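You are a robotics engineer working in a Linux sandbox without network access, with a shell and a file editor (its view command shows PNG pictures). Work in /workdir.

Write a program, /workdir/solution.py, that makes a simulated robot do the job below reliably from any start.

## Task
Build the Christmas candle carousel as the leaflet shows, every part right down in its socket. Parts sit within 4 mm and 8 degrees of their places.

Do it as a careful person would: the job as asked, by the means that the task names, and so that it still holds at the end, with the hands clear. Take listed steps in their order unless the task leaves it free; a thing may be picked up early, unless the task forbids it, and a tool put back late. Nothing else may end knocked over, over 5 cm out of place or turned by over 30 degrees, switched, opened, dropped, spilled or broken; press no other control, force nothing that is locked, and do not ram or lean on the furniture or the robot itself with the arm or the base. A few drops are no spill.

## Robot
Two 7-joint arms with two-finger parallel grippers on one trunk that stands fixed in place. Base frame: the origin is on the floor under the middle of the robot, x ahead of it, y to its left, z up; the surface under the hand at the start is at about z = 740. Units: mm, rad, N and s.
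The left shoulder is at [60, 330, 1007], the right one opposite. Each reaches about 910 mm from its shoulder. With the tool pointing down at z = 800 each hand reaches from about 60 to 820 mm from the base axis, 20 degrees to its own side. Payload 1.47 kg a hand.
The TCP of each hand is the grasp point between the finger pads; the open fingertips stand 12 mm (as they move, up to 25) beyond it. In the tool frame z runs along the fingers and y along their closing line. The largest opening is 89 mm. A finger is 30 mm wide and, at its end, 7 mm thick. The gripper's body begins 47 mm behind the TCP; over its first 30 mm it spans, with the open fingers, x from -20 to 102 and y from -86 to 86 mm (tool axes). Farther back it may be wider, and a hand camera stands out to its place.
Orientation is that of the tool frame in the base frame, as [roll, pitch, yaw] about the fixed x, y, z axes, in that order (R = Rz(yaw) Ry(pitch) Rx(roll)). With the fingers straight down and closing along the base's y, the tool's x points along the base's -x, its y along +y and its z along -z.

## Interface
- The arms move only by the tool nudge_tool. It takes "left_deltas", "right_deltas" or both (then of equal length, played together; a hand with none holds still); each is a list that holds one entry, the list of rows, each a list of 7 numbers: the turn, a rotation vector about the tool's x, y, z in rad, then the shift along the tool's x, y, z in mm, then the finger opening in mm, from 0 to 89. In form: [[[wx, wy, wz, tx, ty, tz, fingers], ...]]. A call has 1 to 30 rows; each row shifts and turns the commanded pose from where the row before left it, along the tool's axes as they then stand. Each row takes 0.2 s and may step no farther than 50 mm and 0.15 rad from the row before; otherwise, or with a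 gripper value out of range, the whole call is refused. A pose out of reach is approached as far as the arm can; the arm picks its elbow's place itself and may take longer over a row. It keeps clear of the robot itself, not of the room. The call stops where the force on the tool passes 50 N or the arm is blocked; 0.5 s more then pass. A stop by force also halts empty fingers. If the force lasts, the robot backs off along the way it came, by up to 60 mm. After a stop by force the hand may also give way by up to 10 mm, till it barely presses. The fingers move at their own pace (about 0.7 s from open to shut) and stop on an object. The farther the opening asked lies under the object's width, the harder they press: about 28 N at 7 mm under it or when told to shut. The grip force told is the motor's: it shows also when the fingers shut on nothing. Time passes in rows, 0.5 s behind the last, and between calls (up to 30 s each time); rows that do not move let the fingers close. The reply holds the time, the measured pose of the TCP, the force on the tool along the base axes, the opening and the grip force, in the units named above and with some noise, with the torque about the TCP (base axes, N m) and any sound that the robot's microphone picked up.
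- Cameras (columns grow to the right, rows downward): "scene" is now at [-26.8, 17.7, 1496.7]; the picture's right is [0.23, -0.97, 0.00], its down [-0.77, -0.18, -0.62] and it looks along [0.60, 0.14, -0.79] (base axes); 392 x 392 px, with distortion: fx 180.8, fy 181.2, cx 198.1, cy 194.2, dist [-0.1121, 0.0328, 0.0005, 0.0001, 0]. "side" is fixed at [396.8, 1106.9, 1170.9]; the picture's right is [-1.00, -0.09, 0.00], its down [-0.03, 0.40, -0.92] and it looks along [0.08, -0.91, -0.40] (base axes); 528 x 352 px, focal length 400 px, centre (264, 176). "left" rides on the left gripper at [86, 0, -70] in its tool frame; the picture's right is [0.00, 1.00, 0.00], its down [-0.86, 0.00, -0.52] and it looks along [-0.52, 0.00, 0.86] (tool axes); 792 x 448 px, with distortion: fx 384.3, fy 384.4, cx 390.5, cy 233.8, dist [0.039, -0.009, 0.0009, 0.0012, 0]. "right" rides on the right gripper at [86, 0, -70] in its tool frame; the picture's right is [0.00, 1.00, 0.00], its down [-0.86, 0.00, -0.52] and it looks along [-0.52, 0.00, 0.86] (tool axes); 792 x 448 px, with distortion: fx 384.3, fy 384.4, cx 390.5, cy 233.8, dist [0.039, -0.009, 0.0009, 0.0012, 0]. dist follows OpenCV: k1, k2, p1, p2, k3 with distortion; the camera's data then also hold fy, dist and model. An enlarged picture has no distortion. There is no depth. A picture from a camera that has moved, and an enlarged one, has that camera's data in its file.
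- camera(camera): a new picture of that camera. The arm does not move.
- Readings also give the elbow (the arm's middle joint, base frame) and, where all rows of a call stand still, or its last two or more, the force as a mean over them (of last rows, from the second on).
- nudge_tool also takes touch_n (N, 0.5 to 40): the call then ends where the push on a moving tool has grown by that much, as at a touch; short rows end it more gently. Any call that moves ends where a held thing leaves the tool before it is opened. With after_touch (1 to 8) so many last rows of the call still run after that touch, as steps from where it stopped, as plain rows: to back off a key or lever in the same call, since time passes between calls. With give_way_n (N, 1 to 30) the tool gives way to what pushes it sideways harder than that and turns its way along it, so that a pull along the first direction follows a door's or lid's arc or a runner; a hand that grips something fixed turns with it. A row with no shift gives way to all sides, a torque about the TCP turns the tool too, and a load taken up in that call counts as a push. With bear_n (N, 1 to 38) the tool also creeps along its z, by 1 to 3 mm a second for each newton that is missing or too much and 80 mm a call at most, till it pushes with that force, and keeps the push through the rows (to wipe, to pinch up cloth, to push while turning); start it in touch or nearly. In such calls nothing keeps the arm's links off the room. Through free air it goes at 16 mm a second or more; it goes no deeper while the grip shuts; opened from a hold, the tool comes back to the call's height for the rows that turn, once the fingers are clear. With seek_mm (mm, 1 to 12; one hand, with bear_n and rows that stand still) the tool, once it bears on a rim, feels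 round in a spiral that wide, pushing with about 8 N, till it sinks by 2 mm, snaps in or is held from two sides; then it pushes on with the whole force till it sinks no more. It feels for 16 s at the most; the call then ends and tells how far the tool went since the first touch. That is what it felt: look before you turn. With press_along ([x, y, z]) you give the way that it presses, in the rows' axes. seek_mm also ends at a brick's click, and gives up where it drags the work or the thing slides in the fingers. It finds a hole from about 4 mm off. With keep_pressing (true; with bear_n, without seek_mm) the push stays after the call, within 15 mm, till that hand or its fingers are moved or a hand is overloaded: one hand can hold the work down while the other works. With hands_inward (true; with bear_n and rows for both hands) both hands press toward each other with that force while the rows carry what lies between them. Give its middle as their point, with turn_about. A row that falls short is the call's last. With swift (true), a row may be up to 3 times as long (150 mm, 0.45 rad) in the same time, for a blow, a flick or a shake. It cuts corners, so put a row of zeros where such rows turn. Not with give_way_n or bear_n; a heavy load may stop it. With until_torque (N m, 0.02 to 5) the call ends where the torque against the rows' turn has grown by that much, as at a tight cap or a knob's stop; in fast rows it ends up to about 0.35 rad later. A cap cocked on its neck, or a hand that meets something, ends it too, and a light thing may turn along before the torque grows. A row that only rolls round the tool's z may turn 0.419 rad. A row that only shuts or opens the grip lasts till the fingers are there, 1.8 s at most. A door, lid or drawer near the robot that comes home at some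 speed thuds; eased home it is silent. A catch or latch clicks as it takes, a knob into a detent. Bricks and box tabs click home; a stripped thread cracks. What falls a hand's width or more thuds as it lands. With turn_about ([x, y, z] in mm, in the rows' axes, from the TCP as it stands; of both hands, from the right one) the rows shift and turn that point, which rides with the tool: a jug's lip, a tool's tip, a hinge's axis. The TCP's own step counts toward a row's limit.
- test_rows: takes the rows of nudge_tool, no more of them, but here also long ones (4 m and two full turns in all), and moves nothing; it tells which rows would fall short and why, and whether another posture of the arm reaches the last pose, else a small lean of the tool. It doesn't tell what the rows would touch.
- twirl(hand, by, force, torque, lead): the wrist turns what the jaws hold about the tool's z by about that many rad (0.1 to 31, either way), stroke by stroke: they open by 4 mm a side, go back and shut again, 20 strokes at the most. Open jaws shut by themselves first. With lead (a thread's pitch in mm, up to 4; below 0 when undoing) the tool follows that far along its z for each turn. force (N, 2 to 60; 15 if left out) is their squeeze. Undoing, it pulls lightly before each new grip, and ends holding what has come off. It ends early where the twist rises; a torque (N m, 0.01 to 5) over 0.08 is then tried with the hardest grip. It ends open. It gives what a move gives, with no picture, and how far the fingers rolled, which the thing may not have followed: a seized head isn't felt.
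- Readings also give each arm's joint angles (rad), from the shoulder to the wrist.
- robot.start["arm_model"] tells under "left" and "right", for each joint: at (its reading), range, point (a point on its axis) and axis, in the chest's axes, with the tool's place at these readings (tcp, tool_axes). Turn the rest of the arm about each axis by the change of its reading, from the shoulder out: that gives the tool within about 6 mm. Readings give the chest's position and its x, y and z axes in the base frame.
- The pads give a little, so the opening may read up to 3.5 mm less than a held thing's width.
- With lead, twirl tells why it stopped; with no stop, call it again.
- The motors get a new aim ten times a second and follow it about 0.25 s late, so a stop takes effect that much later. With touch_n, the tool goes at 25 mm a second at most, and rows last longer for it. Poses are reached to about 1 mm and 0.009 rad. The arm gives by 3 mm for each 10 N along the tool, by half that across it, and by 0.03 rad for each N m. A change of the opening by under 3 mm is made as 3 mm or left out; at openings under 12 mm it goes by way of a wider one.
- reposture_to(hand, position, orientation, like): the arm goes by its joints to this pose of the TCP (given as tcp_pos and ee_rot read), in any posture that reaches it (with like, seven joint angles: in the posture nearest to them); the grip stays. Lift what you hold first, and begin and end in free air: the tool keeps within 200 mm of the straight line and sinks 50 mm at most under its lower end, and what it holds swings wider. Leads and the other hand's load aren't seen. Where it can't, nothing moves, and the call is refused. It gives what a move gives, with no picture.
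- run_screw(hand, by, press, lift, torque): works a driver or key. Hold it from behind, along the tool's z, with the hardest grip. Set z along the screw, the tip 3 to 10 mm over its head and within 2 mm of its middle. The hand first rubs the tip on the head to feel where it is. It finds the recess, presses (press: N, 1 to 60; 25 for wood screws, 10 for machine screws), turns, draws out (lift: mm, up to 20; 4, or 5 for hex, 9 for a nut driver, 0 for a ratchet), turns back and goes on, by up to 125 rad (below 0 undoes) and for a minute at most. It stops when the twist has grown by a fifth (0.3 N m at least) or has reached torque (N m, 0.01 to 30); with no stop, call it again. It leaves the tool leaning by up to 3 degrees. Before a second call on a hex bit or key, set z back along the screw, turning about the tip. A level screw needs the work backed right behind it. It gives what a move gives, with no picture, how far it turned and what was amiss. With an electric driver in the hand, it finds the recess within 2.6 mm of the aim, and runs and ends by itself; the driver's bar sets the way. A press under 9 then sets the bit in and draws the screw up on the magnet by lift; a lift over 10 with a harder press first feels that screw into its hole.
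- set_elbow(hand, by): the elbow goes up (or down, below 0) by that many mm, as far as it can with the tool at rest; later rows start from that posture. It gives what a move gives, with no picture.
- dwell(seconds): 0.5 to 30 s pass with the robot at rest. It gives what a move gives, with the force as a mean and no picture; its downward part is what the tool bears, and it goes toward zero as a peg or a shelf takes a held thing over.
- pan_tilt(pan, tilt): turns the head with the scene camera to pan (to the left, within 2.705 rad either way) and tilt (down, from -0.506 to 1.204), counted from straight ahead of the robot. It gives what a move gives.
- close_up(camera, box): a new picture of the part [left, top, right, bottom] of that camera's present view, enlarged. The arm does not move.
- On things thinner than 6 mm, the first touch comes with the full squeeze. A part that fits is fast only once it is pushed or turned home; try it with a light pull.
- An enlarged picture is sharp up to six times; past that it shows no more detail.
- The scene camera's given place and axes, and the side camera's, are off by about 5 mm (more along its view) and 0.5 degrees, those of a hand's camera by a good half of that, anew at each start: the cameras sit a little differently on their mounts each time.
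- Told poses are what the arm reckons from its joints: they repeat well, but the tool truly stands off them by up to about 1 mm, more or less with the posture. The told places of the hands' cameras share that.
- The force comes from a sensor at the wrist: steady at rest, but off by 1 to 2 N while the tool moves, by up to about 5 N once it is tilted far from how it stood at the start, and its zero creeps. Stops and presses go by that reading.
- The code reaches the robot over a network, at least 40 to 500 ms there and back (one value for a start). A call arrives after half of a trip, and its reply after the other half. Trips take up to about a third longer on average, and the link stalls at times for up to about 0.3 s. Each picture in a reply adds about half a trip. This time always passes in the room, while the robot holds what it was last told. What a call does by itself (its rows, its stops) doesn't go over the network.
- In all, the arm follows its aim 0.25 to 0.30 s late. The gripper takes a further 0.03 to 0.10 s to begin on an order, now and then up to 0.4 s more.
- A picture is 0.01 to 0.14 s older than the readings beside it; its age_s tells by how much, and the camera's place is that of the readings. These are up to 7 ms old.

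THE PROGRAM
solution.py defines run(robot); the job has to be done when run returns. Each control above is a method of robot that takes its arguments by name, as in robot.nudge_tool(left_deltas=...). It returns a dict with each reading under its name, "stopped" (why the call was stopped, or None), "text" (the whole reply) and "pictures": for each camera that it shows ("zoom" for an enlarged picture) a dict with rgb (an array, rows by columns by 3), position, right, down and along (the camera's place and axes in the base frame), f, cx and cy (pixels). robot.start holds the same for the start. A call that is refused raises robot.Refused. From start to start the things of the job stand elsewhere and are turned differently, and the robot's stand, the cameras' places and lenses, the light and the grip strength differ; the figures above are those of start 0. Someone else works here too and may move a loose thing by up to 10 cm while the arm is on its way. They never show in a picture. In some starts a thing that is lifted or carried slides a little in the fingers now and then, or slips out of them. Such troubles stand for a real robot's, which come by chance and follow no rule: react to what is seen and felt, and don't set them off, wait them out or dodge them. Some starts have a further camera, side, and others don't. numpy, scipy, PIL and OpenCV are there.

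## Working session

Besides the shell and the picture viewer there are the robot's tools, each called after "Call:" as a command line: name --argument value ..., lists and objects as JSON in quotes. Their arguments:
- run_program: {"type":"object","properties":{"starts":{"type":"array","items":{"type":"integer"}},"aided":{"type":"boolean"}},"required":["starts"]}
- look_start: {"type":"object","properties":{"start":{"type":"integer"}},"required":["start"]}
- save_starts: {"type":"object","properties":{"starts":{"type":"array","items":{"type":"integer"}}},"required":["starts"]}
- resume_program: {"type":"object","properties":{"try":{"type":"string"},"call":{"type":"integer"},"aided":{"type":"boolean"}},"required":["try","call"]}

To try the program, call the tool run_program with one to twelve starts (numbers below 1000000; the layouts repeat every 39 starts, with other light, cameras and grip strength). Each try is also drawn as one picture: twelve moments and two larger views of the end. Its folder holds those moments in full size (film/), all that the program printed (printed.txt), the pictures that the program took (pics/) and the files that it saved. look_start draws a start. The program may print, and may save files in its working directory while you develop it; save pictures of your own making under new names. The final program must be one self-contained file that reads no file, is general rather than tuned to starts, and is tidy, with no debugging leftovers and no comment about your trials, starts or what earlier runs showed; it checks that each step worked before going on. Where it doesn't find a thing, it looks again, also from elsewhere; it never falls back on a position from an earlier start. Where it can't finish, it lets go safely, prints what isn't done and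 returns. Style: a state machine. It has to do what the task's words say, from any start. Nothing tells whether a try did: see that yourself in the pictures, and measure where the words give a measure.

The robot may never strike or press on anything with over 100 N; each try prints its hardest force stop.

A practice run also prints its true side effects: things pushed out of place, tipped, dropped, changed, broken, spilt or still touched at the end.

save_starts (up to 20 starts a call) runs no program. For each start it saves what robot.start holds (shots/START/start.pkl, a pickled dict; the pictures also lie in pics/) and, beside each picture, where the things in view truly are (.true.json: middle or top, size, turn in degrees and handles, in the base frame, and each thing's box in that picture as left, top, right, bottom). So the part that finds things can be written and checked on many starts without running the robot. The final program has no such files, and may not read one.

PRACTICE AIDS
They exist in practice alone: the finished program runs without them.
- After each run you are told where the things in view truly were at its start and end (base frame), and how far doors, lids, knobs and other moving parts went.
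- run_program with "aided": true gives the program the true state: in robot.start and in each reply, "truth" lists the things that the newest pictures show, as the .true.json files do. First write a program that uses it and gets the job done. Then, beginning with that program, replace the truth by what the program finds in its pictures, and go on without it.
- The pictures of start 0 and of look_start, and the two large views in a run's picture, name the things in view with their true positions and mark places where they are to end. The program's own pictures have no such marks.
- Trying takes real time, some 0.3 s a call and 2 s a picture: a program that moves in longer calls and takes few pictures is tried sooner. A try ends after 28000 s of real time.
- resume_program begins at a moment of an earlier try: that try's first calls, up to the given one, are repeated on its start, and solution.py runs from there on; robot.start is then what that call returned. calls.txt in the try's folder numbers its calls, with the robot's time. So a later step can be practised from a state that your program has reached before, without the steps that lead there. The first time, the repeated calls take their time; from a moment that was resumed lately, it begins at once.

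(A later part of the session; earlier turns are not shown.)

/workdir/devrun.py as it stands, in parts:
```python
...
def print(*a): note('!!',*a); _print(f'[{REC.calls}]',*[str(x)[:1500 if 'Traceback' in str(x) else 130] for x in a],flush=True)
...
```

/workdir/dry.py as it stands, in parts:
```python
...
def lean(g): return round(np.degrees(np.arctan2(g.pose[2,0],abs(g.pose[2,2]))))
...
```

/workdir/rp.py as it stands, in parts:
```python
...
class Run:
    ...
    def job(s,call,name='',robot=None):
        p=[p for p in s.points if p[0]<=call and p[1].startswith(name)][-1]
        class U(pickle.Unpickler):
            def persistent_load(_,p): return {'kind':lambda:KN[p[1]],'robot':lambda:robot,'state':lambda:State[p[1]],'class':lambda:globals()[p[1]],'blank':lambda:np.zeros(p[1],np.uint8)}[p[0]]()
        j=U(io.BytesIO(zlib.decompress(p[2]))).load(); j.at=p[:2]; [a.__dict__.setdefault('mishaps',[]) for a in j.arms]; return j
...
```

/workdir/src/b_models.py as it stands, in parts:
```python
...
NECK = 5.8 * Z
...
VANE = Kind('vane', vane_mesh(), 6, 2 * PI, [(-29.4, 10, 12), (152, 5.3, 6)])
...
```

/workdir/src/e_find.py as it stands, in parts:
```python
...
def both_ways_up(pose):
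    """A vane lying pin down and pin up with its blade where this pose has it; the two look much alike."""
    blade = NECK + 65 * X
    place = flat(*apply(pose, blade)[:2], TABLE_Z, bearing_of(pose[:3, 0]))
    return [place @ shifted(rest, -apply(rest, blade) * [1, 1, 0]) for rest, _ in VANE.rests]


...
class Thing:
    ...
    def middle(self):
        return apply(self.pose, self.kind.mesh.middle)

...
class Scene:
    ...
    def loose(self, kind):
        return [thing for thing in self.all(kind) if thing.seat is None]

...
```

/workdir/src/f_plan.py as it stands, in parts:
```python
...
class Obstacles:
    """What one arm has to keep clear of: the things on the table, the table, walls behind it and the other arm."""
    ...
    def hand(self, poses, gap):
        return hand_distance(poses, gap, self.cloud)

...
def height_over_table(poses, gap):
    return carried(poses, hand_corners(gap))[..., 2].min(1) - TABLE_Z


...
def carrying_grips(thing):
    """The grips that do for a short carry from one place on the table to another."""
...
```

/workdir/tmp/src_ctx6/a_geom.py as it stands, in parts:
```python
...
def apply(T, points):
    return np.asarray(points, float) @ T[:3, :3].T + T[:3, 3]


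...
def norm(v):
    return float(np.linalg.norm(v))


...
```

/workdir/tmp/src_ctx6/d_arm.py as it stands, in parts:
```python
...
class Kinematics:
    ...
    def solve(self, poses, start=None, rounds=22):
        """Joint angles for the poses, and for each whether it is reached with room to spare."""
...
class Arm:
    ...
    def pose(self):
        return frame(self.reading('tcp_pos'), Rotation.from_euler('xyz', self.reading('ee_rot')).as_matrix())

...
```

```bash
cd /workdir && cat src/e_find.py
```

```text
# ---------------------------------------------------------------- finding things on the table

TABLE_Z = 740.0
ON_TABLE = (0.01, 0.01, 1.0, 20.0, 20.0, 1.0)


class Chart:
    """The views laid over one another as seen from above, at any height over the table."""

    CELL = 2.5
    CORNER = np.array([100.0, -800.0])
    SHAPE = (720, 440)

    def __init__(self, views, known=(), table=None):
        self.views = views
        self.pictures = [view.materials.copy() for view in views]
        self.levels = {}
        self.off_table = np.zeros(self.SHAPE, bool)
        if table is not None:
            corners = np.round((table - self.CORNER) / self.CELL).astype(np.int32)
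            self.off_table = cv2.polylines(cv2.fillConvexPoly(np.ones(self.SHAPE), corners, 0), [corners], True, 0, 16) > 0
        for view, picture in zip(views, self.pictures):
            picture[view.cover(view.screens)] = 255
        self.leave_out(known)

    def leave_out(self, bodies):
        for view, picture in zip(self.views, self.pictures):
            picture[view.cover(bodies)] = 255
        self.levels.clear()

    def place(self, cells):
        return self.CORNER + self.CELL * np.asarray(cells, float)

    def warp(self, view, picture, height):
        to_world = np.array([[self.CELL, 0, self.CORNER[0]], [0, self.CELL, self.CORNER[1]],
                             [0, 0, TABLE_Z + height], [0, 0, 1]])
        K = np.array([[view.f, 0, view.centre[0]], [0, view.f, view.centre[1]], [0, 0, 1]])
        H = K @ inv(view.T)[:3] @ to_world
        flat_view = cv2.warpPerspective(picture, H, self.SHAPE[::-1], flags=cv2.INTER_NEAREST | cv2.WARP_INVERSE_MAP,
                                        borderValue=255)
        rows, columns = np.ogrid[:self.SHAPE[0], :self.SHAPE[1]]
        flat_view[H[2, 0] * columns + H[2, 1] * rows + H[2, 2] < 20] = 255
        return flat_view

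    def level(self, height):
        """For each material, the share of the views that show it in each cell."""
        if height not in self.levels:
            stack = np.array([self.warp(v, p, height) for v, p in zip(self.views, self.pictures)])
            stack[:, self.off_table] = 255
            seen = np.maximum(np.sum(stack != 255, 0), 1)
            self.levels[height] = [(np.sum(stack == m, 0) / seen).astype(np.float32) for m in range(DARK)]
        return self.levels[height]

    def table(self):
        """The table top's outline."""
        green = cv2.morphologyEx((self.level(0)[TABLE] > 0.6).astype(np.uint8), cv2.MORPH_OPEN, np.ones((7, 7)))
        outlines, _ = cv2.findContours(green, cv2.RETR_EXTERNAL, cv2.CHAIN_APPROX_SIMPLE)
        largest = max(map(cv2.contourArea, outlines))
        corners = np.vstack([o[:, 0] for o in outlines if cv2.contourArea(o) > 0.03 * largest])
        return cv2.convexHull(self.place(corners).astype(np.float32))[:, 0]

    def matches(self, mesh, rest, height, period, count):
        """The best places (score, pose) for a mesh that rests so, judged at this height."""
        points, face = mesh.surface(1.5)
        points, material = apply(rest, points), mesh.material[face]
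        order = np.argsort(points[:, 2])
        order = order[points[order, 2] < height + 25]
        points, material = points[order], material[order]
        middle = (points.max(0) + points.min(0)) / 2 * [1, 1, 0]
        extent = np.linalg.norm((points - middle)[:, :2], axis=1).max()
        half = int(extent / self.CELL) + 5
        shares = self.level(height)
        best, best_yaw = np.full(self.SHAPE, -1, np.float32), np.zeros(self.SHAPE, np.float32)
        for yaw in np.linspace(0, period, int(period * extent / 9) + 1, endpoint=False):
            cells = np.round(((points - middle) @ rot(Z * yaw).T)[:, :2] / self.CELL).astype(int) + half
            plan = np.zeros((2 * half + 1,) * 2, np.uint8)
            plan[cells[:, 1], cells[:, 0]] = material
            rim = (cv2.dilate(plan, np.ones((7, 7))) > 0) & (cv2.dilate(plan, np.ones((3, 3))) == 0)
            areas = np.bincount(plan.ravel(), minlength=DARK)[:DARK] * (np.arange(DARK) != TABLE)
            weights = np.sqrt(areas) / np.sqrt(areas).sum()
            score = 0
            for m in np.nonzero(areas > 0.03 * areas.sum())[0]:
                kernel = (plan == m) * weights[m] / areas[m] - (m == areas.argmax()) * 0.7 * rim / rim.sum()
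                score = score + cv2.filter2D(shares[m], -1, kernel.astype(np.float32))
            best_yaw[score > best] = yaw
            best = np.maximum(best, score)
        found = []
        for _ in range(count):
            row, column = np.unravel_index(best.argmax(), self.SHAPE)
            pose = flat(*self.place((column, row)), TABLE_Z, best_yaw[row, column]) @ frame(-middle) @ rest
            found.append((float(best[row, column]), pose))
            cv2.circle(best, (int(column), int(row)), 7, -1, -1)
        return found

    def best_lean(self, pose):
        """A leaning turntable turned and shifted to where its disc and its shaft show in their colours."""
        points, face = TURNTABLE.mesh.surface(6)
        material = TURNTABLE.mesh.material[face]
        points, material = points[material != RED], material[material != RED]
        weight = 1 / np.bincount(material)[material]
        disc = apply(pose, (0, 0, 27))
        poses = np.array([shifted(turned(pose, Z * yaw, disc), (x, y, 0)) for yaw in np.arange(0, 2 * PI, 0.07)
                          for x in range(-6, 7, 3) for y in range(-6, 7, 3)])
        world = points @ poses[:, :3, :3].transpose(0, 2, 1) + poses[:, None, :3, 3]
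        score = np.zeros(len(poses))
        for view, picture in zip(self.views, self.pictures):
            if view.inside(view.project(disc)):
                u, v = np.moveaxis(np.clip(np.round(view.project(world)).astype(int), 0, view.size - 1), -1, 0)
                score += (picture[v, u] == material) @ weight
        return poses[score.argmax()]


def likeness(mesh, pose, views, others=()):
    """The share of the mesh's visible surface that shows in its own colours, and how much of it is seen."""
    points, face = mesh.surface(3 if mesh.radius < 100 else 6)
    points, normals, material = apply(pose, points), mesh.normal[face] @ pose[:3, :3].T, mesh.material[face]
    agree, total = 0, 0
    for view in views:
        seen = apply(inv(view.T), points)
        facing = np.sum(normals * unit(view.T[:3, 3] - points), 1) > 0.4
        k = np.nonzero(facing & (material != DARK) & (seen[:, 2] > 20) & view.inside(view.pixels(seen)))[0]
        k = k[~view.hidden(seen[k], [(mesh, pose), *others, *view.screens])]
        u, v = np.round(view.pixels(seen[k])).astype(int).T
        agree, total = agree + np.sum(view.materials[v, u] == material[k]), total + len(k)
    return agree / max(total, 1), total / len(points)


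def sighting(view, mesh, pose, others, reach):
    """The mesh's edges in a view whose camera may still be off, or None if it does not show well."""
    start = slide_to_edges(view, mesh, pose, (0, 0, 0, 20, 20, 1), reach, others)
    fit = fit_pose(mesh, start, [view], (0.02, 0.02, 0.05, reach, reach, 4), 0.4 * reach, others)
    return fit.matches[0] if fit.share > 0.65 and fit.points > 50 else None


def finger_sighting(view):
    bare = copy.copy(view)
    bare.screens = [block_behind_fingers(view)]
    match = sighting(bare, finger_mesh(view.gap, pieces=3), view.tool, [], 5)
    return match and (view, *match[1:])


def block_behind_fingers(view):
    tip = fingertip(view.gap)
    return Mesh(block((-16, 16), (-70, 70), (tip - 45, tip - 28), DARK)), view.tool


def adjust_cameras(bodies, views):
    """Corrects the cameras' mounts so that all views agree on the fingers and on the bodies (mesh, pose).

    Each view may itself be off a little, as the told poses are. Returns the bodies' poses.
    """
    spread = []

    def unknown(turn, shift):
        spread.append(np.r_[np.broadcast_to(turn, 3), np.broadcast_to(shift, 3)])
        return len(spread) - 1

    starts = [frame((*pose[:2, 3], TABLE_Z), rot(swing(pose[:3, 2], Z)) @ pose[:3, :3]) for _, pose in bodies]
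    of_body = [unknown((0.003, 0.003, 1), (30, 30, 0.3)) for _ in bodies]
    of_camera = {view.camera: unknown(0.006, 2.5) for view in views}
    of_fingers = {view.camera: unknown(0.004, 0.25) for view in views}
    sightings = []
    for view in views:
        c, j = of_camera[view.camera], unknown(0.001, 0.5)
        sightings.append((finger_sighting(view), view.tool, of_fingers[view.camera], unknown(1e-4, 0.1), c))
        for k, (mesh, pose) in enumerate(bodies):
            sightings.append((sighting(view, mesh, pose, bodies[:k] + bodies[k + 1:], 10), starts[k], of_body[k], j, c))
    spread = np.array(spread)
    x = np.zeros_like(spread)

    def motion(k):
        return frame(x[k, 3:], rot(x[k, :3]))

    for scale in (20, 10, 5, 2, 1, 0.7, 0.7, 0.7):
        information, pull = np.diag(1 / spread.ravel() ** 2), -(x / spread ** 2).ravel()
        for match, start, k, j, c in sightings:
            if match:
                view, points, normal, target, clear, _ = match
                T = inv(view.told @ motion(j) @ motion(c)) @ start @ motion(k)
                seen = apply(T, points)
                miss, slope = edge_misses(view, seen, normal, target)
                of_eye = -np.c_[np.cross(seen, slope), slope]
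                J = np.c_[np.cross(points, slope @ T[:3, :3]), slope @ T[:3, :3], of_eye, of_eye]
                weight = clear / (1 + (miss / scale) ** 2) ** 2 / 2
                columns = (6 * np.array([[k], [j], [c]]) + np.arange(6)).ravel()
                information[np.ix_(columns, columns)] += J.T @ (J * weight[:, None])
                pull[columns] += J.T @ (miss * weight)
        x += np.linalg.solve(information, pull).reshape(-1, 6)
    for camera, c in of_camera.items():
        camera.correction = motion(c)
    return [start @ motion(k) for start, k in zip(starts, of_body)]


def edge_strength(view, mesh, pose, others):
    _, _, points, directions = contour(view, mesh, pose, others, count=200)
    if len(points) == 0:
        return 0.0
    uv, normal = edge_normals(view, pose, points, directions)
    step = max(1.0, 0.8 * view.scale_at(pose[:3, 3]))
    change = view.sample(uv + step * normal, round(step)) - view.sample(uv - step * normal, round(step))
    return np.minimum(np.linalg.norm(change, axis=1), 0.15).mean()


def best_spin(kind, pose, views, others):
    """The pose turned about its own axis to where its rings or holes meet the pictures' edges."""
    poses = [pose @ flat(0, 0, 0, a) for a in np.arange(-kind.period / 2, kind.period / 2, 0.085)]
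    return max(poses, key=lambda T: sum(edge_strength(view, kind.mesh, T, others) for view in views))


def both_ways_up(pose):
    """A vane lying pin down and pin up with its blade where this pose has it; the two look much alike."""
    blade = NECK + 65 * X
    place = flat(*apply(pose, blade)[:2], TABLE_Z, bearing_of(pose[:3, 0]))
    return [place @ shifted(rest, -apply(rest, blade) * [1, 1, 0]) for rest, _ in VANE.rests]


def locate(kind, pose, views, others, spread, reach, pivot=None):
    """Fits a thing near this pose in the views that show it best. Returns the fit and its likeness."""
    amounts = [likeness(kind.mesh, pose, [view], others)[1] for view in views]
    best = [views[k] for k in np.argsort(amounts)[::-1][:3] if amounts[k] > max(0.4 * max(amounts), 0.02)]
    if not best:
        return Fit(pose), 0.0
    poses, fits = [pose], []
    if kind is VANE and apply(pose, kind.mesh.V)[:, 2].min() < TABLE_Z + 6:
        poses, spread = both_ways_up(pose), (0.015, 0.015, 0.2, 8, 8, 0.5)
    for pose in poses:
        start = slide_to_edges(best[0], kind.mesh, pose, spread, reach, others)
        if kind in (HUB, TURNTABLE):
            starts = [start]
            if kind is TURNTABLE:
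                starts += [turned(T, tilt * heading(k * PI / 3), apply(T, 12 * Z))
                           for T, tilt in ((pose, 0.07), (start, 0.04)) for k in range(6)]
            rough = [fit_pose(kind.mesh, T, best, spread, 4, others, pivot, pose) for T in starts]
            start = pose = best_spin(kind, max(rough, key=lambda fit: fit.share).pose, best, others)
        fits += [fit_pose(kind.mesh, T, best, spread, width, others, pivot, pose)
                 for T, width in ((pose, 2.5), (start, 0.6 * reach + 1))]
    fit = max(fits, key=lambda fit: fit.share)
    return fit, likeness(kind.mesh, fit.pose, best, others)[0]


def nearest_fit(kind, seat, pose):
    """The seat turned about its axis as near to the pose as the part's shape allows."""
    yaw = bearing_of((inv(seat) @ pose)[:3, 0])
    return seat @ flat(0, 0, 0, yaw - wrap(yaw, kind.period) if kind in (CROSS, VANE) else yaw)


def misfit(kind, seat, pose):
    """How far a part is from sitting in a seat, in mm and rad."""
    error = inv(nearest_fit(kind, seat, pose)) @ pose
    return norm(error[:3, 3]), norm(rotvec(error[:3, :3]))


class Thing:
    """A thing on the table; a part that is built in also knows its holder and which seat of it it has."""

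    def __init__(self, kind, pose):
        self.kind, self.pose = kind, pose
        self.holder, self.seat = None, None

    def __str__(self):
        return f'{self.kind.name} at {self.middle.round().astype(int).tolist()}'

    @property
    def spread(self):
        """How far its pose may be off, by the way in which it stands."""
        if self.holder and self.kind not in (TURNTABLE, HUB):
            return (0.02, 0.02, 0.05, 2, 2, 3) if self.kind is CROSS else (0.04, 0.04, 0.05, 0.6, 0.6, 3)
        standing = self.pose[2, 2] > 0.998 and self.pose[2, 3] < TABLE_Z + 3 and self.kind is not TURNTABLE
        return (0.005, 0.005, 0.2, 8, 8, 0.8) if standing else (0.04, 0.04, 0.2, 8, 8, 1)

    @property
    def pivot(self):
        return 0 * Z if self.holder else self.kind.mesh.middle

    @property
    def pin_up(self):
        return self.kind is VANE and self.pose[2, 2] < 0

    @property
    def body(self):
        return self.kind.mesh, self.pose

    @property
    def middle(self):
        return apply(self.pose, self.kind.mesh.middle)

    def points(self, spacing=4):
        return apply(self.pose, self.kind.mesh.surface(spacing)[0])


class Scene:
    """Everything that is known to stand on the table."""

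    KINDS = (LEAFLET, BASE, TURNTABLE, CROSS, POST_RACK, VANE_RACK, POST, CANDLE, STAND, HUB, VANE, TREE)

    def __init__(self):
        self.things = []
        self.table = None

    def all(self, kind):
        return [thing for thing in self.things if thing.kind is kind]

    def one(self, kind):
        return next(iter(self.all(kind)), None)

    def missing(self):
        return [kind for kind in self.KINDS if len(self.all(kind)) < kind.count]

    def bodies(self, *without):
        return [thing.body for thing in self.things if thing not in without]

    def cloud(self, *without):
        return np.vstack([np.zeros((1, 3))] + [thing.points(12 if thing.kind is LEAFLET else 4)
                                               for thing in self.things if thing not in without])

    def riders(self, holder):
        return [rider for thing in self.things if thing.holder is holder for rider in (thing, *self.riders(thing))]

    def move(self, thing, pose):
        """Gives a thing a new pose; what is built into it goes along."""
        motion = pose @ inv(thing.pose)
        for rider in self.riders(thing):
            rider.pose = motion @ rider.pose
        thing.pose = pose

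    def loose(self, kind):
        return [thing for thing in self.all(kind) if thing.seat is None]

    def wanting(self):
        """How many parts of each kind are still to be built in, in the leaflet's order."""
        counts = {kind: kind.count - sum(thing.seat is not None for thing in self.all(kind)) for kind in SEATS}
        return {kind: count for kind, count in counts.items() if count}

    def free_seats(self, kind):
        """The poses of the seats for this kind that are still empty, by their numbers."""
        holder = self.one(SEATS[kind].holder) if kind in SEATS else None
        if not holder or not (holder.holder or holder.kind is BASE):
            return {}
        taken = [thing.seat for thing in self.all(kind)]
        return {k: holder.pose @ pose for k, pose in enumerate(SEATS[kind].poses) if k not in taken}

    def assign(self, thing, slack=1.0):
        """Notes the seat in which a part sits, if it does."""
        thing.holder, thing.seat = None, None
        for k, seat in self.free_seats(thing.kind).items():
            distance, angle = misfit(thing.kind, seat, thing.pose)
            if distance < 3.2 * slack and angle < 0.11 * slack:
                thing.holder, thing.seat = self.one(SEATS[thing.kind].holder), k

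    def built_over(self, thing):
        """Whether other parts keep this one from being taken out again."""
        return bool(self.riders(thing)) or thing.kind in (POST, TREE) and any(t.holder for t in self.all(CROSS))

    def on_table(self, point):
        """How far this point lies inside the table's outline."""
        return cv2.pointPolygonTest(self.table, (float(point[0]), float(point[1])), True)

    def is_new(self, kind, pose):
        middle = apply(pose, kind.mesh.middle)
        return self.on_table(middle) > -5 and all(norm(thing.middle - middle) > 12 for thing in self.things)

    def rack_of(self, thing):
        """The rack in which a part stands, if it does."""
        return next((rack for rack in self.things for kind, slot in rack.kind.slots
                     if kind is thing.kind and norm((rack.pose @ slot - thing.pose)[:3, 3]) < 10), None)

    def review(self, views, *held):
        """Looks for each thing where it was, and forgets it if it is no longer there."""
        for thing in sorted(self.things, key=lambda thing: self.KINDS.index(thing.kind)):
            others, seated = self.bodies(thing), thing.holder is not None
            if thing not in self.things or thing in held or likeness(*thing.body, views, others)[1] < 0.1:
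                continue
            fit, alike = locate(thing.kind, thing.pose, views, others, thing.spread, 5, thing.pivot)
            (fit.share < 0.7 or alike < 0.7) and note('   review', thing, (fit.pose - thing.pose)[:3, 3].round(1), round(fit.share, 2), round(alike, 2))  # DBG
            if min(fit.share, alike) > (0.7 if thing.kind in SEATS else 0.55):
                before = thing.pose
                self.move(thing, fit.pose)
                if not self.built_over(thing):
                    self.assign(thing, 1.25 if seated else 1)
                if seated and thing.holder and thing.kind not in (TURNTABLE, CROSS, HUB):
                    thing.pose = before
            elif not seated or fit.share + alike < 0.7:
                gone = [thing, *self.riders(thing)]
                self.things = [other for other in self.things if other not in gone]

    def candidates(self, kind, chart):
        """Lists of poses in which to look for a kind of thing, each with how far off they may be."""
        slots = [rack.pose @ slot for rack in self.things for held, slot in rack.kind.slots if held is kind]
        yield [*self.free_seats(kind).values(), *slots], (0.03, 0.03, 0.03, 2, 2, 1), 3
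        for rest, height in kind.rests:
            wanted = kind.count - len(self.all(kind))
            if wanted:
                upright = rest[2, 2] > 0.999
                matches = chart.matches(kind.mesh, rest, height, kind.period if upright else 2 * PI, wanted + 2)
                poses = [pose for score, pose in matches if score > 0.3]
                if kind is TURNTABLE and not upright:
                    poses = [chart.best_lean(pose) for pose in poses[:2]]
                if kind is LEAFLET:
                    poses = [pose if pose[0, 0] > 0 else pose @ flat(193, 0, 0, PI) for pose in poses]
                loose = kind is TURNTABLE or not upright
                yield poses, (0.06, 0.06, 0.3, 8, 8, 2) if loose else ON_TABLE, 25 if kind is LEAFLET else 8

    def search(self, views):
        """Adds the missing things that the views show; a poor fit is taken only if no better one turns up."""
        chart = Chart(views, self.bodies(), self.table)
        for kind in self.missing():
            found = []
            for poses, spread, reach in self.candidates(kind, chart):
                for pose in poses:
                    if self.is_new(kind, pose) and likeness(kind.mesh, pose, views, self.bodies())[0] > 0.35:
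                        fit, alike = locate(kind, pose, views, self.bodies(), spread, reach)
                        DBG > 1 and note('   ', kind.name, fit.pose[:3, 3].round(1), round(fit.share, 2), round(alike, 2), fit.points)  # DBG
                        if fit.share > 0.5 and alike > 0.65 and fit.points > 15:
                            found.append((fit.share + alike, fit.pose))
                self.adopt(kind, [entry for entry in found if entry[0] > 1.65], chart)
            self.adopt(kind, found, chart)

    def adopt(self, kind, found, chart):
        for merit, pose in sorted(found, key=lambda entry: -entry[0]):
            if kind in self.missing() and self.is_new(kind, pose):
                self.things.append(Thing(kind, pose))
                merit < 1.6 and note('   weak', self.things[-1], round(merit, 2))  # DBG
                self.assign(self.things[-1])
                chart.leave_out([(kind.mesh, pose)])
```

```bash
cd /workdir && cat src/c_fit.py; cat rp.py; cat build.py
```

```text
# ---------------------------------------------------------------- pictures and edge fitting

# Colours against the table's green: the logarithms of red / green, blue / green and brightness.
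SWATCHES = np.array([
    (TABLE, 0, 0, 0), (TABLE, 0, 0, 0.3), (TABLE, -0.02, -0.03, -0.5), (TABLE, 0, -0.05, -1),
    (WOOD, 0.35, -0.11, 0.5), (WOOD, 0.4, -0.2, 0.1), (WOOD, 0.38, -0.24, -0.4),
    (RED, 0.8, 0.16, 0), (RED, 1.2, 0.15, -0.6), (RED, 0.6, 0.15, 0.2), (RED, 0.9, 0.1, -1),
    (BROWN, 0.62, -0.22, -0.15), (BROWN, 0.55, -0.1, 0.05), (BROWN, 0.68, -0.25, -0.8),
    (BRASS, 0.42, -0.9, 0), (BRASS, 0.38, -0.6, 0.3), (BRASS, 0.4, -0.7, -0.7),
    (WHITE, 0.24, 0.13, 0.6), (WHITE, 0.24, 0.13, 0.1),
    (FIR, -0.42, -0.37, -0.45), (FIR, -0.3, -0.3, -0.9),
    (DARK, 0.22, 0.14, -1.2), (DARK, 0.22, 0.14, -0.6)])


class Camera:
    """What has been learnt about a hand camera: how it sits on its mount and how it sees the table."""

    def __init__(self, mount):
        self.mount, self.correction = mount, np.eye(4)
        self.greens = []

    def note_green(self, rgb):
        red, green, blue = np.log(rgb[::8, ::8].reshape(-1, 3) + 4.0).T
        table = (green - (red + blue) / 2 > 0.1) & (green > max(np.median(green) - 0.5, 3.5)) & (green > red - 0.02)
        if table.mean() > 0.15:
            self.greens.append([np.median(c[table]) for c in (red, green, blue)])

    def materials(self, rgb):
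        """The likeliest material at each pixel."""
        level = np.log(cv2.GaussianBlur(rgb.astype(np.float32), (0, 0), 0.8) + 4) - np.median(self.greens, 0)
        colour = level @ np.array([[1, 0, 0], [-1, -1, 0.3], [0, 1, 0]])
        swatches = SWATCHES[:, 1:] * [1, 1, 0.3]
        return SWATCHES[np.argmax(colour @ swatches.T - 0.5 * np.sum(swatches ** 2, 1), -1), 0].astype(np.uint8)


class View:
    """An undistorted picture from a hand camera, with the poses of the camera and the fingers."""

    def __init__(self, picture, camera, tool, gap, load=()):
        self.rgb = np.ascontiguousarray(picture['rgb'])
        self.f = picture['f']
        self.centre = np.array([picture['cx'], picture['cy']]) - 0.5
        self.size = np.array(self.rgb.shape[1::-1])
        self.told, self.camera, self.tool, self.gap = tool @ camera.mount, camera, tool, gap
        self.screens = [(finger_mesh(gap, 1.2), tool), *load]
        self.blurs = {}

    @property
    def T(self):
        return self.told @ self.camera.correction

    def materials(self):
        return self.camera.materials(self.rgb)

    def cover(self, bodies):
        """The pixels in which these bodies show."""
        mask = np.zeros(self.rgb.shape[:2], np.uint8)
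        for mesh, pose in bodies:
            for piece in mesh.pieces:
                seen = apply(inv(self.T) @ pose, piece)
                if seen[:, 2].max() > 20:
                    seen[:, 2] = np.maximum(seen[:, 2], 10)
                    cv2.fillConvexPoly(mask, cv2.convexHull(np.round(self.pixels(seen)).astype(np.int32)), 1)
        return mask > 0

    def pixels(self, seen):
        return self.f * seen[..., :2] / np.maximum(seen[..., 2:], 1.0) + self.centre

    def project(self, points):
        return self.pixels(apply(inv(self.T), points))

    def inside(self, uv, border=0):
        return np.all((uv >= border) & (uv <= self.size - 1 - border), axis=-1)

    def on_level(self, uv, z):
        """Where the rays of these pixels meet the level z."""
        xy = (np.asarray(uv, float) - self.centre) / self.f
        ray = np.concatenate([xy, np.ones_like(xy[..., :1])], -1) @ self.T[:3, :3].T
        return self.T[:3, 3] + ray * (z - self.T[2, 3]) / np.minimum(ray[..., 2:], -0.02)

    def scale_at(self, point):
        """Pixels to the millimetre."""
        return self.f / max(apply(inv(self.T), point)[2], 20.0)

    def sample(self, uv, blur):
        if blur not in self.blurs:
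            smooth = cv2.GaussianBlur(self.rgb.astype(np.float32), (0, 0), blur)
            self.blurs[blur] = np.sqrt(smooth / (smooth.mean() + 1) + 0.05)
        return np.stack([ndimage.map_coordinates(self.blurs[blur][..., k], [uv[..., 1], uv[..., 0]],
                                                 order=1, mode='nearest') for k in range(3)], -1)

    def hidden(self, seen, bodies):
        """Which of these points, in camera axes, lie behind one of the bodies (mesh, pose)."""
        out = np.zeros(len(seen), bool)
        ray = seen[:, :2] / seen[:, 2:]
        for mesh, pose in bodies if len(seen) else ():
            T = inv(self.T) @ pose
            middle = apply(T, mesh.middle)
            if np.linalg.norm(np.cross(unit(seen), middle), axis=1).min() > mesh.radius:
                continue
            corners = apply(T, mesh.V)[mesh.F]
            normal = mesh.normal @ T[:3, :3].T
            level = np.sum(normal * corners[:, 0], 1)
            front = (level < 0) & (corners[..., 2].min(1) > 5)
            corners, normal, level = corners[front], normal[front], level[front]
            shape = corners[..., :2] / corners[..., 2:]
            low, high = shape.min(1), shape.max(1)
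            i, k = np.nonzero((ray[:, None, 0] >= low[:, 0]) & (ray[:, None, 0] <= high[:, 0])
                              & (ray[:, None, 1] >= low[:, 1]) & (ray[:, None, 1] <= high[:, 1]))
            d = shape[k] - ray[i, None]
            e = np.roll(d, -1, axis=1)
            within = np.all(d[..., 0] * e[..., 1] - d[..., 1] * e[..., 0] <= 0, axis=1)
            toward = np.sum(normal[k] * seen[i], 1)
            before = (toward - level[k] < -0.25)
            out[i[within & before]] = True
        return out


def contour(view, mesh, pose, others=(), count=500):
    """Visible points of the mesh's outline and creases: edge, place along it, point and direction."""
    T = inv(view.T) @ pose
    eye = inv(T)[:3, 3]
    front = np.sum(mesh.normal * (eye - mesh.V[mesh.F[:, 0]]), 1) > 0
    one, two = front[mesh.sides[:, 0]], front[mesh.sides[:, 1]]
    edges = np.nonzero((one != two) | (mesh.crease & one))[0]
    ends = view.pixels(apply(T, mesh.V[mesh.E[edges]]))
    length = np.minimum(np.linalg.norm(ends[:, 1] - ends[:, 0], axis=1), 3000) + 1e-9
    run = np.cumsum(length)
    marks = np.arange(1.0, run[-1], max(run[-1] / (2 * count), 3.0))
    k = np.searchsorted(run, marks)
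    edge, along = edges[k], 1 - (run[k] - marks) / length[k]
    a, b = mesh.V[mesh.E[edge, 0]], mesh.V[mesh.E[edge, 1]]
    points = a + (b - a) * along[:, None]
    seen = apply(T, points)
    keep = np.nonzero((seen[:, 2] > 20) & view.inside(view.pixels(seen), 4))[0]
    keep = keep[~view.hidden(seen[keep], [(mesh, pose), *others, *view.screens])]
    return edge[keep], along[keep], points[keep], unit(b - a)[keep]


def edge_normals(view, pose, points, directions):
    uv = view.project(apply(pose, points))
    tangent = unit(view.project(apply(pose, points + 0.1 * directions)) - uv)
    return uv, np.c_[-tangent[:, 1], tangent[:, 0]]


def find_edges(view, uv, normal, reach):
    """The offset of the likeliest picture edge along each normal, and how clear it is (0 to 1)."""
    pitch = max(0.5, reach / 14)
    blur = 1.0 if reach < 8 else 1.6
    offsets = np.arange(-np.ceil(reach / pitch) - 2, np.ceil(reach / pitch) + 2.5) * pitch
    tangent = np.c_[normal[:, 1], -normal[:, 0]]
    line = uv[:, None] + offsets[:, None] * normal[:, None]
    colour = sum(view.sample(line + side * tangent[:, None], blur) for side in (-1.5, 0, 1.5)) / 3
    slope = np.linalg.norm(colour[:, 2:] - colour[:, :-2], axis=2) / (2 * pitch)
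    left, mid, right = slope[:, :-2], slope[:, 1:-1], slope[:, 2:]
    offsets = offsets[2:-2]
    merit = np.where((mid >= left) & (mid > right), np.sqrt(mid), 0) / (1 + 2 * (offsets / reach) ** 2)
    rows, best = np.arange(len(uv)), merit.argmax(1)
    a, b, c = left[rows, best], mid[rows, best], right[rows, best]
    found = offsets[best] + pitch * np.clip((a - c) / np.minimum(2 * (a - 2 * b + c), -1e-9), -0.5, 0.5)
    clear = np.clip((b - 0.006) / 0.02, 0, 1) * (merit[rows, best] > 0)
    return found, clear


def edge_misses(view, seen, normal, target):
    """By how many pixels each point misses its edge, and how that changes as the point moves."""
    depth = seen[:, 2:]
    slope = np.c_[normal, -np.sum(normal * seen[:, :2] / depth, 1)] * view.f / depth
    return np.sum(normal * (target - view.pixels(seen)), 1), slope


class Fit:
    """A fitted pose and the edges that its outline met.

    share tells how much of the outline was found, crosswise how much of what runs across the picture.
    """

    def __init__(self, pose, share=0.0, crosswise=0.0, points=0, matches=()):
        self.pose, self.share, self.crosswise, self.points, self.matches = pose, share, crosswise, points, matches


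def fit_pose(mesh, pose, views, spread, reach=3.0, others=(), pivot=None, expected=None, axes=np.eye(3)):
    """Moves the pose until the mesh's edges lie on the pictures' edges.

    spread holds how far the pose may lie from the expected one: three turns (rad) and three
    shifts (mm) of the pivot along the axes. reach (mm) is how far edges are sought at first.
    """
    pivot = mesh.middle if pivot is None else pivot
    expected = pose if expected is None else expected
    axes = np.kron(np.eye(2), axes)
    prior = axes @ np.diag(1 / np.asarray(spread, float) ** 2) @ axes.T
    for width in (reach, reach * 0.7, reach * 0.45, reach * 0.25, reach * 0.12, 0, 0):
        matches = []
        for view in views:
            _, _, points, directions = contour(view, mesh, pose, others)
            if len(points):
                uv, normal = edge_normals(view, pose, points, directions)
                pixels = max(width * view.scale_at(apply(pose, pivot)), 2.5)
                found, clear = find_edges(view, uv, normal, pixels)
                matches.append((view, points, normal, uv + found[:, None] * normal, clear, pixels))
        if not matches:
            return Fit(pose)
        for _ in range(4):
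            centre = apply(pose, pivot)
            information = prior.copy()
            pull = prior @ np.r_[rotvec(expected[:3, :3] @ pose[:3, :3].T), apply(expected, pivot) - centre]
            met = []
            for view, points, normal, target, clear, pixels in matches:
                world = apply(pose, points)
                miss, slope = edge_misses(view, apply(inv(view.T), world), normal, target)
                slope = slope @ view.T[:3, :3].T
                J = np.c_[np.cross(world - centre, slope), slope]
                scale = pixels / 3.5
                weight = clear / (1 + (miss / scale) ** 2) ** 2 / (2 * scale) ** 2
                information += J.T @ (J * weight[:, None])
                pull += J.T @ (miss * weight)
                met.append((clear > 0.1) & (np.abs(miss) < max(1.4, 0.2 * view.scale_at(centre))))
            step = np.linalg.solve(information, pull)
            pose = shifted(turned(pose, step[:3], centre), step[3:])
    met, across = np.concatenate(met), np.concatenate([match[2][:, 1] ** 2 for match in matches])
    return Fit(pose, met.mean(), met @ across / (across.sum() + 3), len(met), matches)


def slide_to_edges(view, mesh, pose, spread, reach, others=()):
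    """Shifts the pose by up to reach mm across the picture, to where its outline meets most edges."""
    _, _, points, directions = contour(view, mesh, pose, others, count=200)
    if len(points) < 10:
        return pose
    uv, normal = edge_normals(view, pose, points, directions)
    centre = apply(pose, points).mean(0)
    pixels = reach * view.scale_at(centre)
    pitch = max(1.0, pixels / 16)
    smooth = cv2.GaussianBlur(view.rgb.astype(np.float32), (0, 0), max(1.0, 0.6 * pitch))
    smooth = np.sqrt(smooth / (smooth.mean() + 1) + 0.05)
    gy, gx = np.gradient(smooth, axis=(0, 1))
    steps = np.arange(-np.ceil(pixels / pitch), np.ceil(pixels / pitch) + 1) * pitch
    grid = np.array(list(itertools.product(steps, steps)))
    u, v = np.moveaxis(np.clip(np.round(uv + grid[:, None]).astype(int), 0, view.size - 1), -1, 0)
    across = np.linalg.norm(gx[v, u] * normal[:, :1] + gy[v, u] * normal[:, 1:], axis=-1)
    along = np.linalg.norm(gx[v, u] * normal[:, 1:] - gy[v, u] * normal[:, :1], axis=-1)
    score = np.clip(across - along, 0, 0.05 / max(1.0, 0.6 * pitch)).mean(1)
    best = grid[np.argmax(score * (1 - 0.1 * np.sum(grid ** 2, 1) / pixels ** 2))]
    J = (view.project(centre + np.eye(3)) - view.project(centre)).T
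    cover = np.diag(np.asarray(spread[3:], float) ** 2)
    return shifted(pose, cover @ J.T @ np.linalg.solve(J @ cover @ J.T + 0.25 * np.eye(2), best))
"""offline access to logged runs"""
from dev import *
import io,zlib
class Refused(Exception): pass
import __main__; __main__.Refused=Refused
KN={k.name:k for k in Scene.KINDS}
class Run:
    def __init__(s,*names):
        s.log={}; s.points=[]
        for n in names:
            first,log,pts,start=pickle.load(open(f'/workdir/runs/{n}/log.pkl','rb'))
            if first==0: s.start=start
            s.log={k:v for k,v in s.log.items() if k<=first}; s.log.update(enumerate(log,first+1)); s.points=[p for p in s.points if p[0]<first]+pts
    def job(s,call,name='',robot=None):
        p=[p for p in s.points if p[0]<=call and p[1].startswith(name)][-1]
        class U(pickle.Unpickler):
            def persistent_load(_,p): return {'kind':lambda:KN[p[1]],'robot':lambda:robot,'state':lambda:State[p[1]],'class':lambda:globals()[p[1]],'blank':lambda:np.zeros(p[1],np.uint8)}[p[0]]()
        j=U(io.BytesIO(zlib.decompress(p[2]))).load(); j.at=p[:2]; [a.__dict__.setdefault('mishaps',[]) for a in j.arms]; return j
    def reply(s,c):
        r=dict(s.log[c][2]); r['pictures']={k:{**p,'rgb':cv2.imdecode(p['rgb'],1)} for k,p in r['pictures'].items()}; return r
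    def shots(s,a=0,b=1e9): return [c for c in s.log if s.log[c][0]=='close_up' and a<=c<=b]
    def view(s,c,job=None):
        job=job or s.job(max(c,s.points[min(2,len(s.points)-1)][0])); side=s.log[c][1]['camera']; p=s.reply(c)['pictures']['zoom']
        k=c
        while isinstance(s.log[k][2],str) or side+'_tcp_pos' not in s.log[k][2]: k-=1
        r=s.log[k][2]; v=View(p,job.arms[side=='right'].camera,toolT(r,side),r[side+'_finger_gap']); v.side=side; v.call=c; return v
    def replay(s,call,name='',steps=1):
        run=s
        class Rb:
            Refused=KeyError; start=run.start if hasattr(run,'start') else None
            def __getattr__(r,n):
                def f(**kw):
                    r.c+=1
                    if r.c not in run.log or run.log[r.c][0]!=n: raise SystemExit(f'diverged at {r.c}: {n}')
                    return run.reply(r.c)
                return f
        rb=Rb(); j=s.job(call,name,rb); rb.c=j.at[0]; st=State[j.at[1]]
        try:
            for _ in range(steps): print(rb.c,st.name); st=j.step(st)
        except SystemExit as e: print(e)
        return j,st
def up(im): return cv2.rotate(im,cv2.ROTATE_180)
if __name__=='__main__':
    R=Run(*sys.argv[1].split(',')); ims=[]
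    for c in map(int,sys.argv[4:]):
        im=up(R.view(c).rgb[...,::-1]); cv2.putText(im,str(c),(5,18),0,0.55,(0,255,255),2); ims.append(im)
    show(ims,int(sys.argv[2]),float(sys.argv[3]))
"""build.py final | dev [RUNDIR CALL[:STATE]] [-x extra.py] [-s 'stop expr']"""
import glob,sys,pickle,base64
a=sys.argv[1:]
def opt(k):
    if k in a: i=a.index(k); v=a[i+1]; del a[i:i+2]; return v
extra,stop=opt('-x'),opt('-s')
s=''.join(open(f).read() for f in sorted(glob.glob('src/*.py')))
if a[0]=='final': s=''.join(l for l in s.splitlines(True) if not l.rstrip().endswith('# DBG'))
else:
    s+='\n\n'+open('devrun.py').read()
    if len(a)>1:
        pts=pickle.load(open(f'runs/{a[1]}/log.pkl','rb'))[2]; c,_,n=a[2].partition(':')
        p=[p for p in pts if p[0]==int(c) and p[1].startswith(n)][0]
        s+=f'\nRESUME={(p[0],p[1],base64.b64encode(p[2]).decode())!r}\n'; print('resume',p[:2])
    if stop: s+=f'\nSTOP=lambda job,state: {stop}\n'
    if extra: s+='\n'+open(extra).read()
open('solution.py','w').write(s); compile(s,'solution.py','exec'); print(len(s.splitlines()),'lines')
```

```bash
cd /workdir && cat > t38.py <<'EOF'
from dry import *
R=Run('025_start41'); job=R.job(557,'CHOOSE'); sc=job.scene
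t=min(sc.loose(VANE),key=lambda t:norm(t.middle[:2]-(455,-319))); t.pose=both_ways_up(t.pose)[1]
print(t.pose.round(2), apply(t.pose,NECK+11*X))
cg=carrying_grips(t); arm=job.arms[1]; ob=Obstacles(sc,arm,t)
n=0
for g in cg[:400]:
    tool=t.pose@g.pose
    low=min(height_over_table(tool[None],g.width)[0],height_over_table(tool[None],g.opening)[0])
    hd=ob.hand(tool[None],g.opening)[0]
    q,r=arm.kinematics.solve([tool])
    if low>1.25:
        n+=1
        if n<25: print(lean(g.then),round(g.width,1),round(g.cost,1),'low',round(low,1),'hand',round(hd,1),r,q.round(1))
print(n)
print([str(x) for x in sc.things if norm(x.middle-t.middle)<250])
EOF
python t38.py
```

```text
[[  -0.34   -0.84   -0.41  472.75]
 [  -0.93    0.26    0.24 -274.37]
 [  -0.09    0.47   -0.88  755.3 ]
 [   0.      0.      0.      1.  ]] [ 466.58 -283.26  749.18]
10 15.8 1.4 low 2.7 hand 0.0 [ True] [[ 0.1  0.3  0.   2.2  0.   0.8 -1.2]]
0 15.8 1.5 low 2.4 hand 0.0 [ True] [[ 0.   0.3  0.   2.3  0.2  0.8 -1.4]]
10 15.8 1.7 low 1.7 hand 0.0 [ True] [[ 0.1  0.3  0.   2.2  0.   0.8 -1.2]]
0 15.8 1.7 low 1.4 hand 0.0 [ True] [[ 0.   0.3  0.   2.3  0.2  0.8 -1.4]]
0 24.5 1.7 low 3.0 hand 0.0 [ True] [[ 0.1  0.2  0.   2.5  0.2  0.4 -1.3]]
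10 15.8 1.8 low 3.1 hand 0.0 [ True] [[ 0.1  0.3  0.   2.2  0.   0.8 -1.2]]
10 24.5 1.8 low 3.2 hand 0.0 [ True] [[ 0.2  0.2 -0.   2.5 -0.2  0.5 -0.9]]
10 15.8 1.8 low 5.6 hand 0.0 [ True] [[ 0.1  0.3  0.   2.2  0.   0.8 -1.2]]
20 15.8 1.8 low 3.0 hand 0.0 [ True] [[ 0.2  0.4 -0.   2.1 -0.1  1.  -1. ]]
10 24.5 1.8 low 4.7 hand 0.0 [ True] [[ 0.2  0.2 -0.   2.5 -0.2  0.5 -0.9]]
0 15.8 1.8 low 2.9 hand 0.0 [ True] [[ 0.   0.3  0.   2.3  0.2  0.8 -1.4]]
0 24.5 1.8 low 4.5 hand 0.0 [ True] [[ 0.1  0.2  0.   2.5  0.2  0.4 -1.3]]
10 24.5 1.9 low 6.2 hand 0.0 [ True] [[ 0.2  0.2 -0.   2.5 -0.2  0.5 -0.9]]
20 24.5 2.0 low 2.2 hand 0.0 [ True] [[ 0.2  0.3 -0.   2.4 -0.4  0.7 -0.7]]
0 24.5 2.0 low 1.5 hand 0.0 [ True] [[ 0.1  0.2  0.   2.5  0.2  0.4 -1.3]]
0 24.5 2.0 low 6.0 hand 0.0 [ True] [[ 0.1  0.2  0.   2.5  0.2  0.4 -1.3]]
10 24.5 2.0 low 1.6 hand 0.0 [ True] [[ 0.2  0.2 -0.   2.5 -0.2  0.5 -0.9]]
20 24.5 2.0 low 3.6 hand 0.0 [ True] [[ 0.2  0.2 -0.   2.4 -0.4  0.7 -0.7]]
0 24.5 2.1 low 3.5 hand 0.0 [ True] [[ 0.1  0.2  0.   2.5  0.2  0.4 -1.3]]
10 24.5 2.1 low 3.6 hand 0.0 [ True] [[ 0.2  0.2 -0.   2.5 -0.2  0.5 -0.9]]
-10 15.8 2.1 low 3.2 hand 0.0 [ True] [[-0.1  0.3  0.   2.3  0.5  0.7 -1.6]]
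10 15.8 2.1 low 6.0 hand 0.0 [ True] [[ 0.1  0.3  0.   2.2  0.   0.9 -1.2]]
-10 24.5 2.2 low 2.5 hand 0.0 [ True] [[ 0.   0.2  0.   2.6  0.7  0.4 -1.8]]
10 24.5 2.2 low 5.1 hand 0.0 [ True] [[ 0.2  0.2 -0.   2.5 -0.2  0.5 -0.9]]
54
['vane rack at [574, -286, 751]', 'vane at [455, -319, 749]', 'vane at [410, -518, 743]']
```

```bash
cd /workdir && grep -n "^\[" runs/025_start41/notes.txt | sed -n '95,140p' | tr '\n' ' '; cat zv.py; cat ov.py
```

```text
479:[528] RECOVER t=861 real=1401 480:[530] SURVEY t=866 real=1404 498:[557] CHOOSE t=909 real=1494 499:[557] PICK t=909 real=1495 509:[571] CARRY t=959 real=1530 511:[574] INSERT t=966 real=1539 518:[579] RELEASE t=973 real=1551 522:[582] RECOVER t=976 real=1560 523:[584] SURVEY t=981 real=1563 540:[614] CHOOSE t=1027 real=1653 541:[614] PICK t=1027 real=1657 547:[624] RECOVER t=1068 real=1686 548:[626] SURVEY t=1073 real=1689 567:[658] CHOOSE t=1124 real=1880 569:[658] RECOVER t=1124 real=1895 570:[658] SURVEY t=1124 real=1895 589:[685] CHOOSE t=1196 real=2037 590:[685] PICK t=1196 real=2044 595:[693] RECOVER t=1235 real=2069 596:[695] SURVEY t=1240 real=2071 616:[728] CHOOSE t=1291 real=2156 617:[728] PICK t=1291 real=2162 628:[743] CARRY t=1340 real=2212 630:[744] INSERT t=1344 real=2215 651:[764] RELEASE t=1389 real=2341 655:[768] CHOOSE t=1394 real=2352 656:[768] PICK t=1394 real=2365 662:[778] RECOVER t=1413 real=2381 663:[780] SURVEY t=1418 real=2383 680:[812] CHOOSE t=1465 real=2475 682:[812] RECOVER t=1465 real=2477 683:[812] SURVEY t=1465 real=2477 701:[839] CHOOSE t=1539 real=2601 702:[839] PICK t=1539 real=2607 708:[848] RECOVER t=1582 real=2636 709:[850] SURVEY t=1587 real=2639 728:[881] CHOOSE t=1636 real=2752 729:[881] PICK t=1636 real=2759 734:[889] GIVE_UP t=1676 real=2786 736:[895] REPORT t=1688 real=2793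 """zv.py cols RUN:a-b:x,y[,z] ... crops round a world point from the views between calls a and b (best n)"""
from rp import *
ims=[]
for a in sys.argv[3:]:
    r,cs,p=a.split(':'); R=Run(*r.split('+')); lo,hi=map(int,cs.split('-')); p=np.r_[list(map(float,p.split(','))),748][:3]
    vs=[R.view(c) for c in R.shots(lo,hi)]; vs=[v for v in vs if v.inside(v.project(p),30) and apply(inv(v.T),p)[2]>0]
    vs=sorted(vs,key=lambda v:-v.scale_at(p))[:int(sys.argv[2])]
    for v in vs:
        u=v.project(p); h=int(float(os.environ.get('H',75))*v.scale_at(p)); im=cv2.getRectSubPix(np.ascontiguousarray(v.rgb[...,::-1]),(2*h,2*h),tuple(map(float,u)))
        im=up(cv2.resize(im,(380,380),interpolation=cv2.INTER_CUBIC)); cv2.putText(im,f'{r[-8:]} {v.call}',(5,22),0,0.7,(0,255,255),2); ims.append(im)
show(ims,int(sys.argv[1]),1)
"""ov.py cols scale RUN:call,call.. overlay of the whole scene (next checkpoint) on pictures"""
from rp import *
ims=[]
for a in sys.argv[3:]:
    r,cs=a.split(':'); R=Run(*r.split('+'))
    for c in map(int,cs.split(',')):
        nxt=min(p[0] for p in R.points if p[0]>=c); j=R.job(nxt); v=R.view(c,j); arm=j.arms[v.side=='right']
        b=[(t.kind.mesh,v.tool@arm.hold if t is arm.held else t.pose) for t in j.scene.things if t.kind is not LEAFLET]
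        im=up(overlay(v,b)); cv2.putText(im,f'{r[-8:]} {c}',(5,22),0,0.7,(0,255,255),2); ims.append(im)
show(ims,int(sys.argv[1]),float(sys.argv[2]))
```

```bash
cd /workdir && H=130 python zv.py 3 3 025_start41:530-557:470,-300 && echo ok
```

```text
ok
```

View /workdir/tmp/m.png

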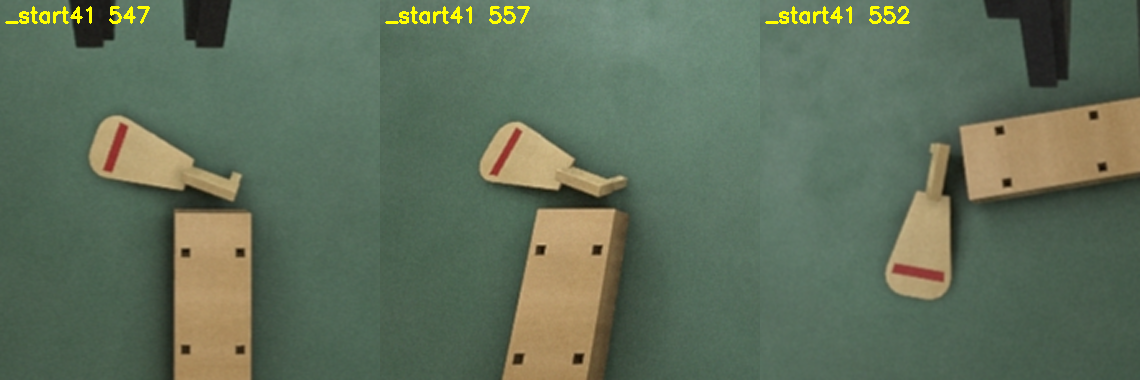

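```bash
cd /workdir && cat t36.py; timeout 550 python dry.py 025_start59 025_start56
```

```text
from dry import *
for r in sys.argv[1:]:
    R=Run(r); c=[p[0] for p in R.points if p[1]=='CHOOSE' and not any(t.holder for t in R.job(p[0],'CHOOSE').scene.all(VANE))][-1]; job=R.job(c,'CHOOSE'); sc=job.scene
    hub=sc.one(HUB); print(r,hub,[round(float(d[0])) for d in distances(job.arms,hub.pose[None,:2,3])])
    for k,seat in sc.free_seats(VANE).items():
        o=[]
        for arm in job.arms:
            ob=Obstacles(sc,arm); best=None
            for g in fitting_grips(VANE):
                if best and g.cost>best[0]: break
                for s in stances(ob,[seat],g,38)[:1]:
                    if not best or g.cost+s.cost<best[0]: best=(round(g.cost+s.cost,1),lean(g),round(g.pose[0,0]),s.posture[[3,6]].round(1))
            o.append((round(np.degrees(wrap(bearing_of(seat[:3,0])-bearing_of(hub.pose[:3,3]-arm.kinematics.shoulder)))),best))
        print('  ',k,*o)
    print(job.arms[0].kinematics.limits.T)
025_start59 75s ~basL0 turL0 treL-20 treL-20 treL-20 posL-10 posL-10 posL10 posL10 croL0 canL-10 canL-10 canL-10 canL-20 hubL20 vanL-10 vanL0 ~vanR-10 vanL10 ~vanR-10 vanL0 ~vanR10(7) vanL0 ~vanR-10w11(15) vanL0(11)
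025_start56 77s ~basL0 turL0 treR-45(7) treL-20 treL-20 posL-10 posL10 posL10 posL10 croL0 canL0 canL-20 canL-10 canL-20 hubL10 vanR10 vanL10 vanL0 ~vanR-10(6) vanL0 ~vanR-10(6) vanL0 ~vanR-10(12) vanL0(11)
```

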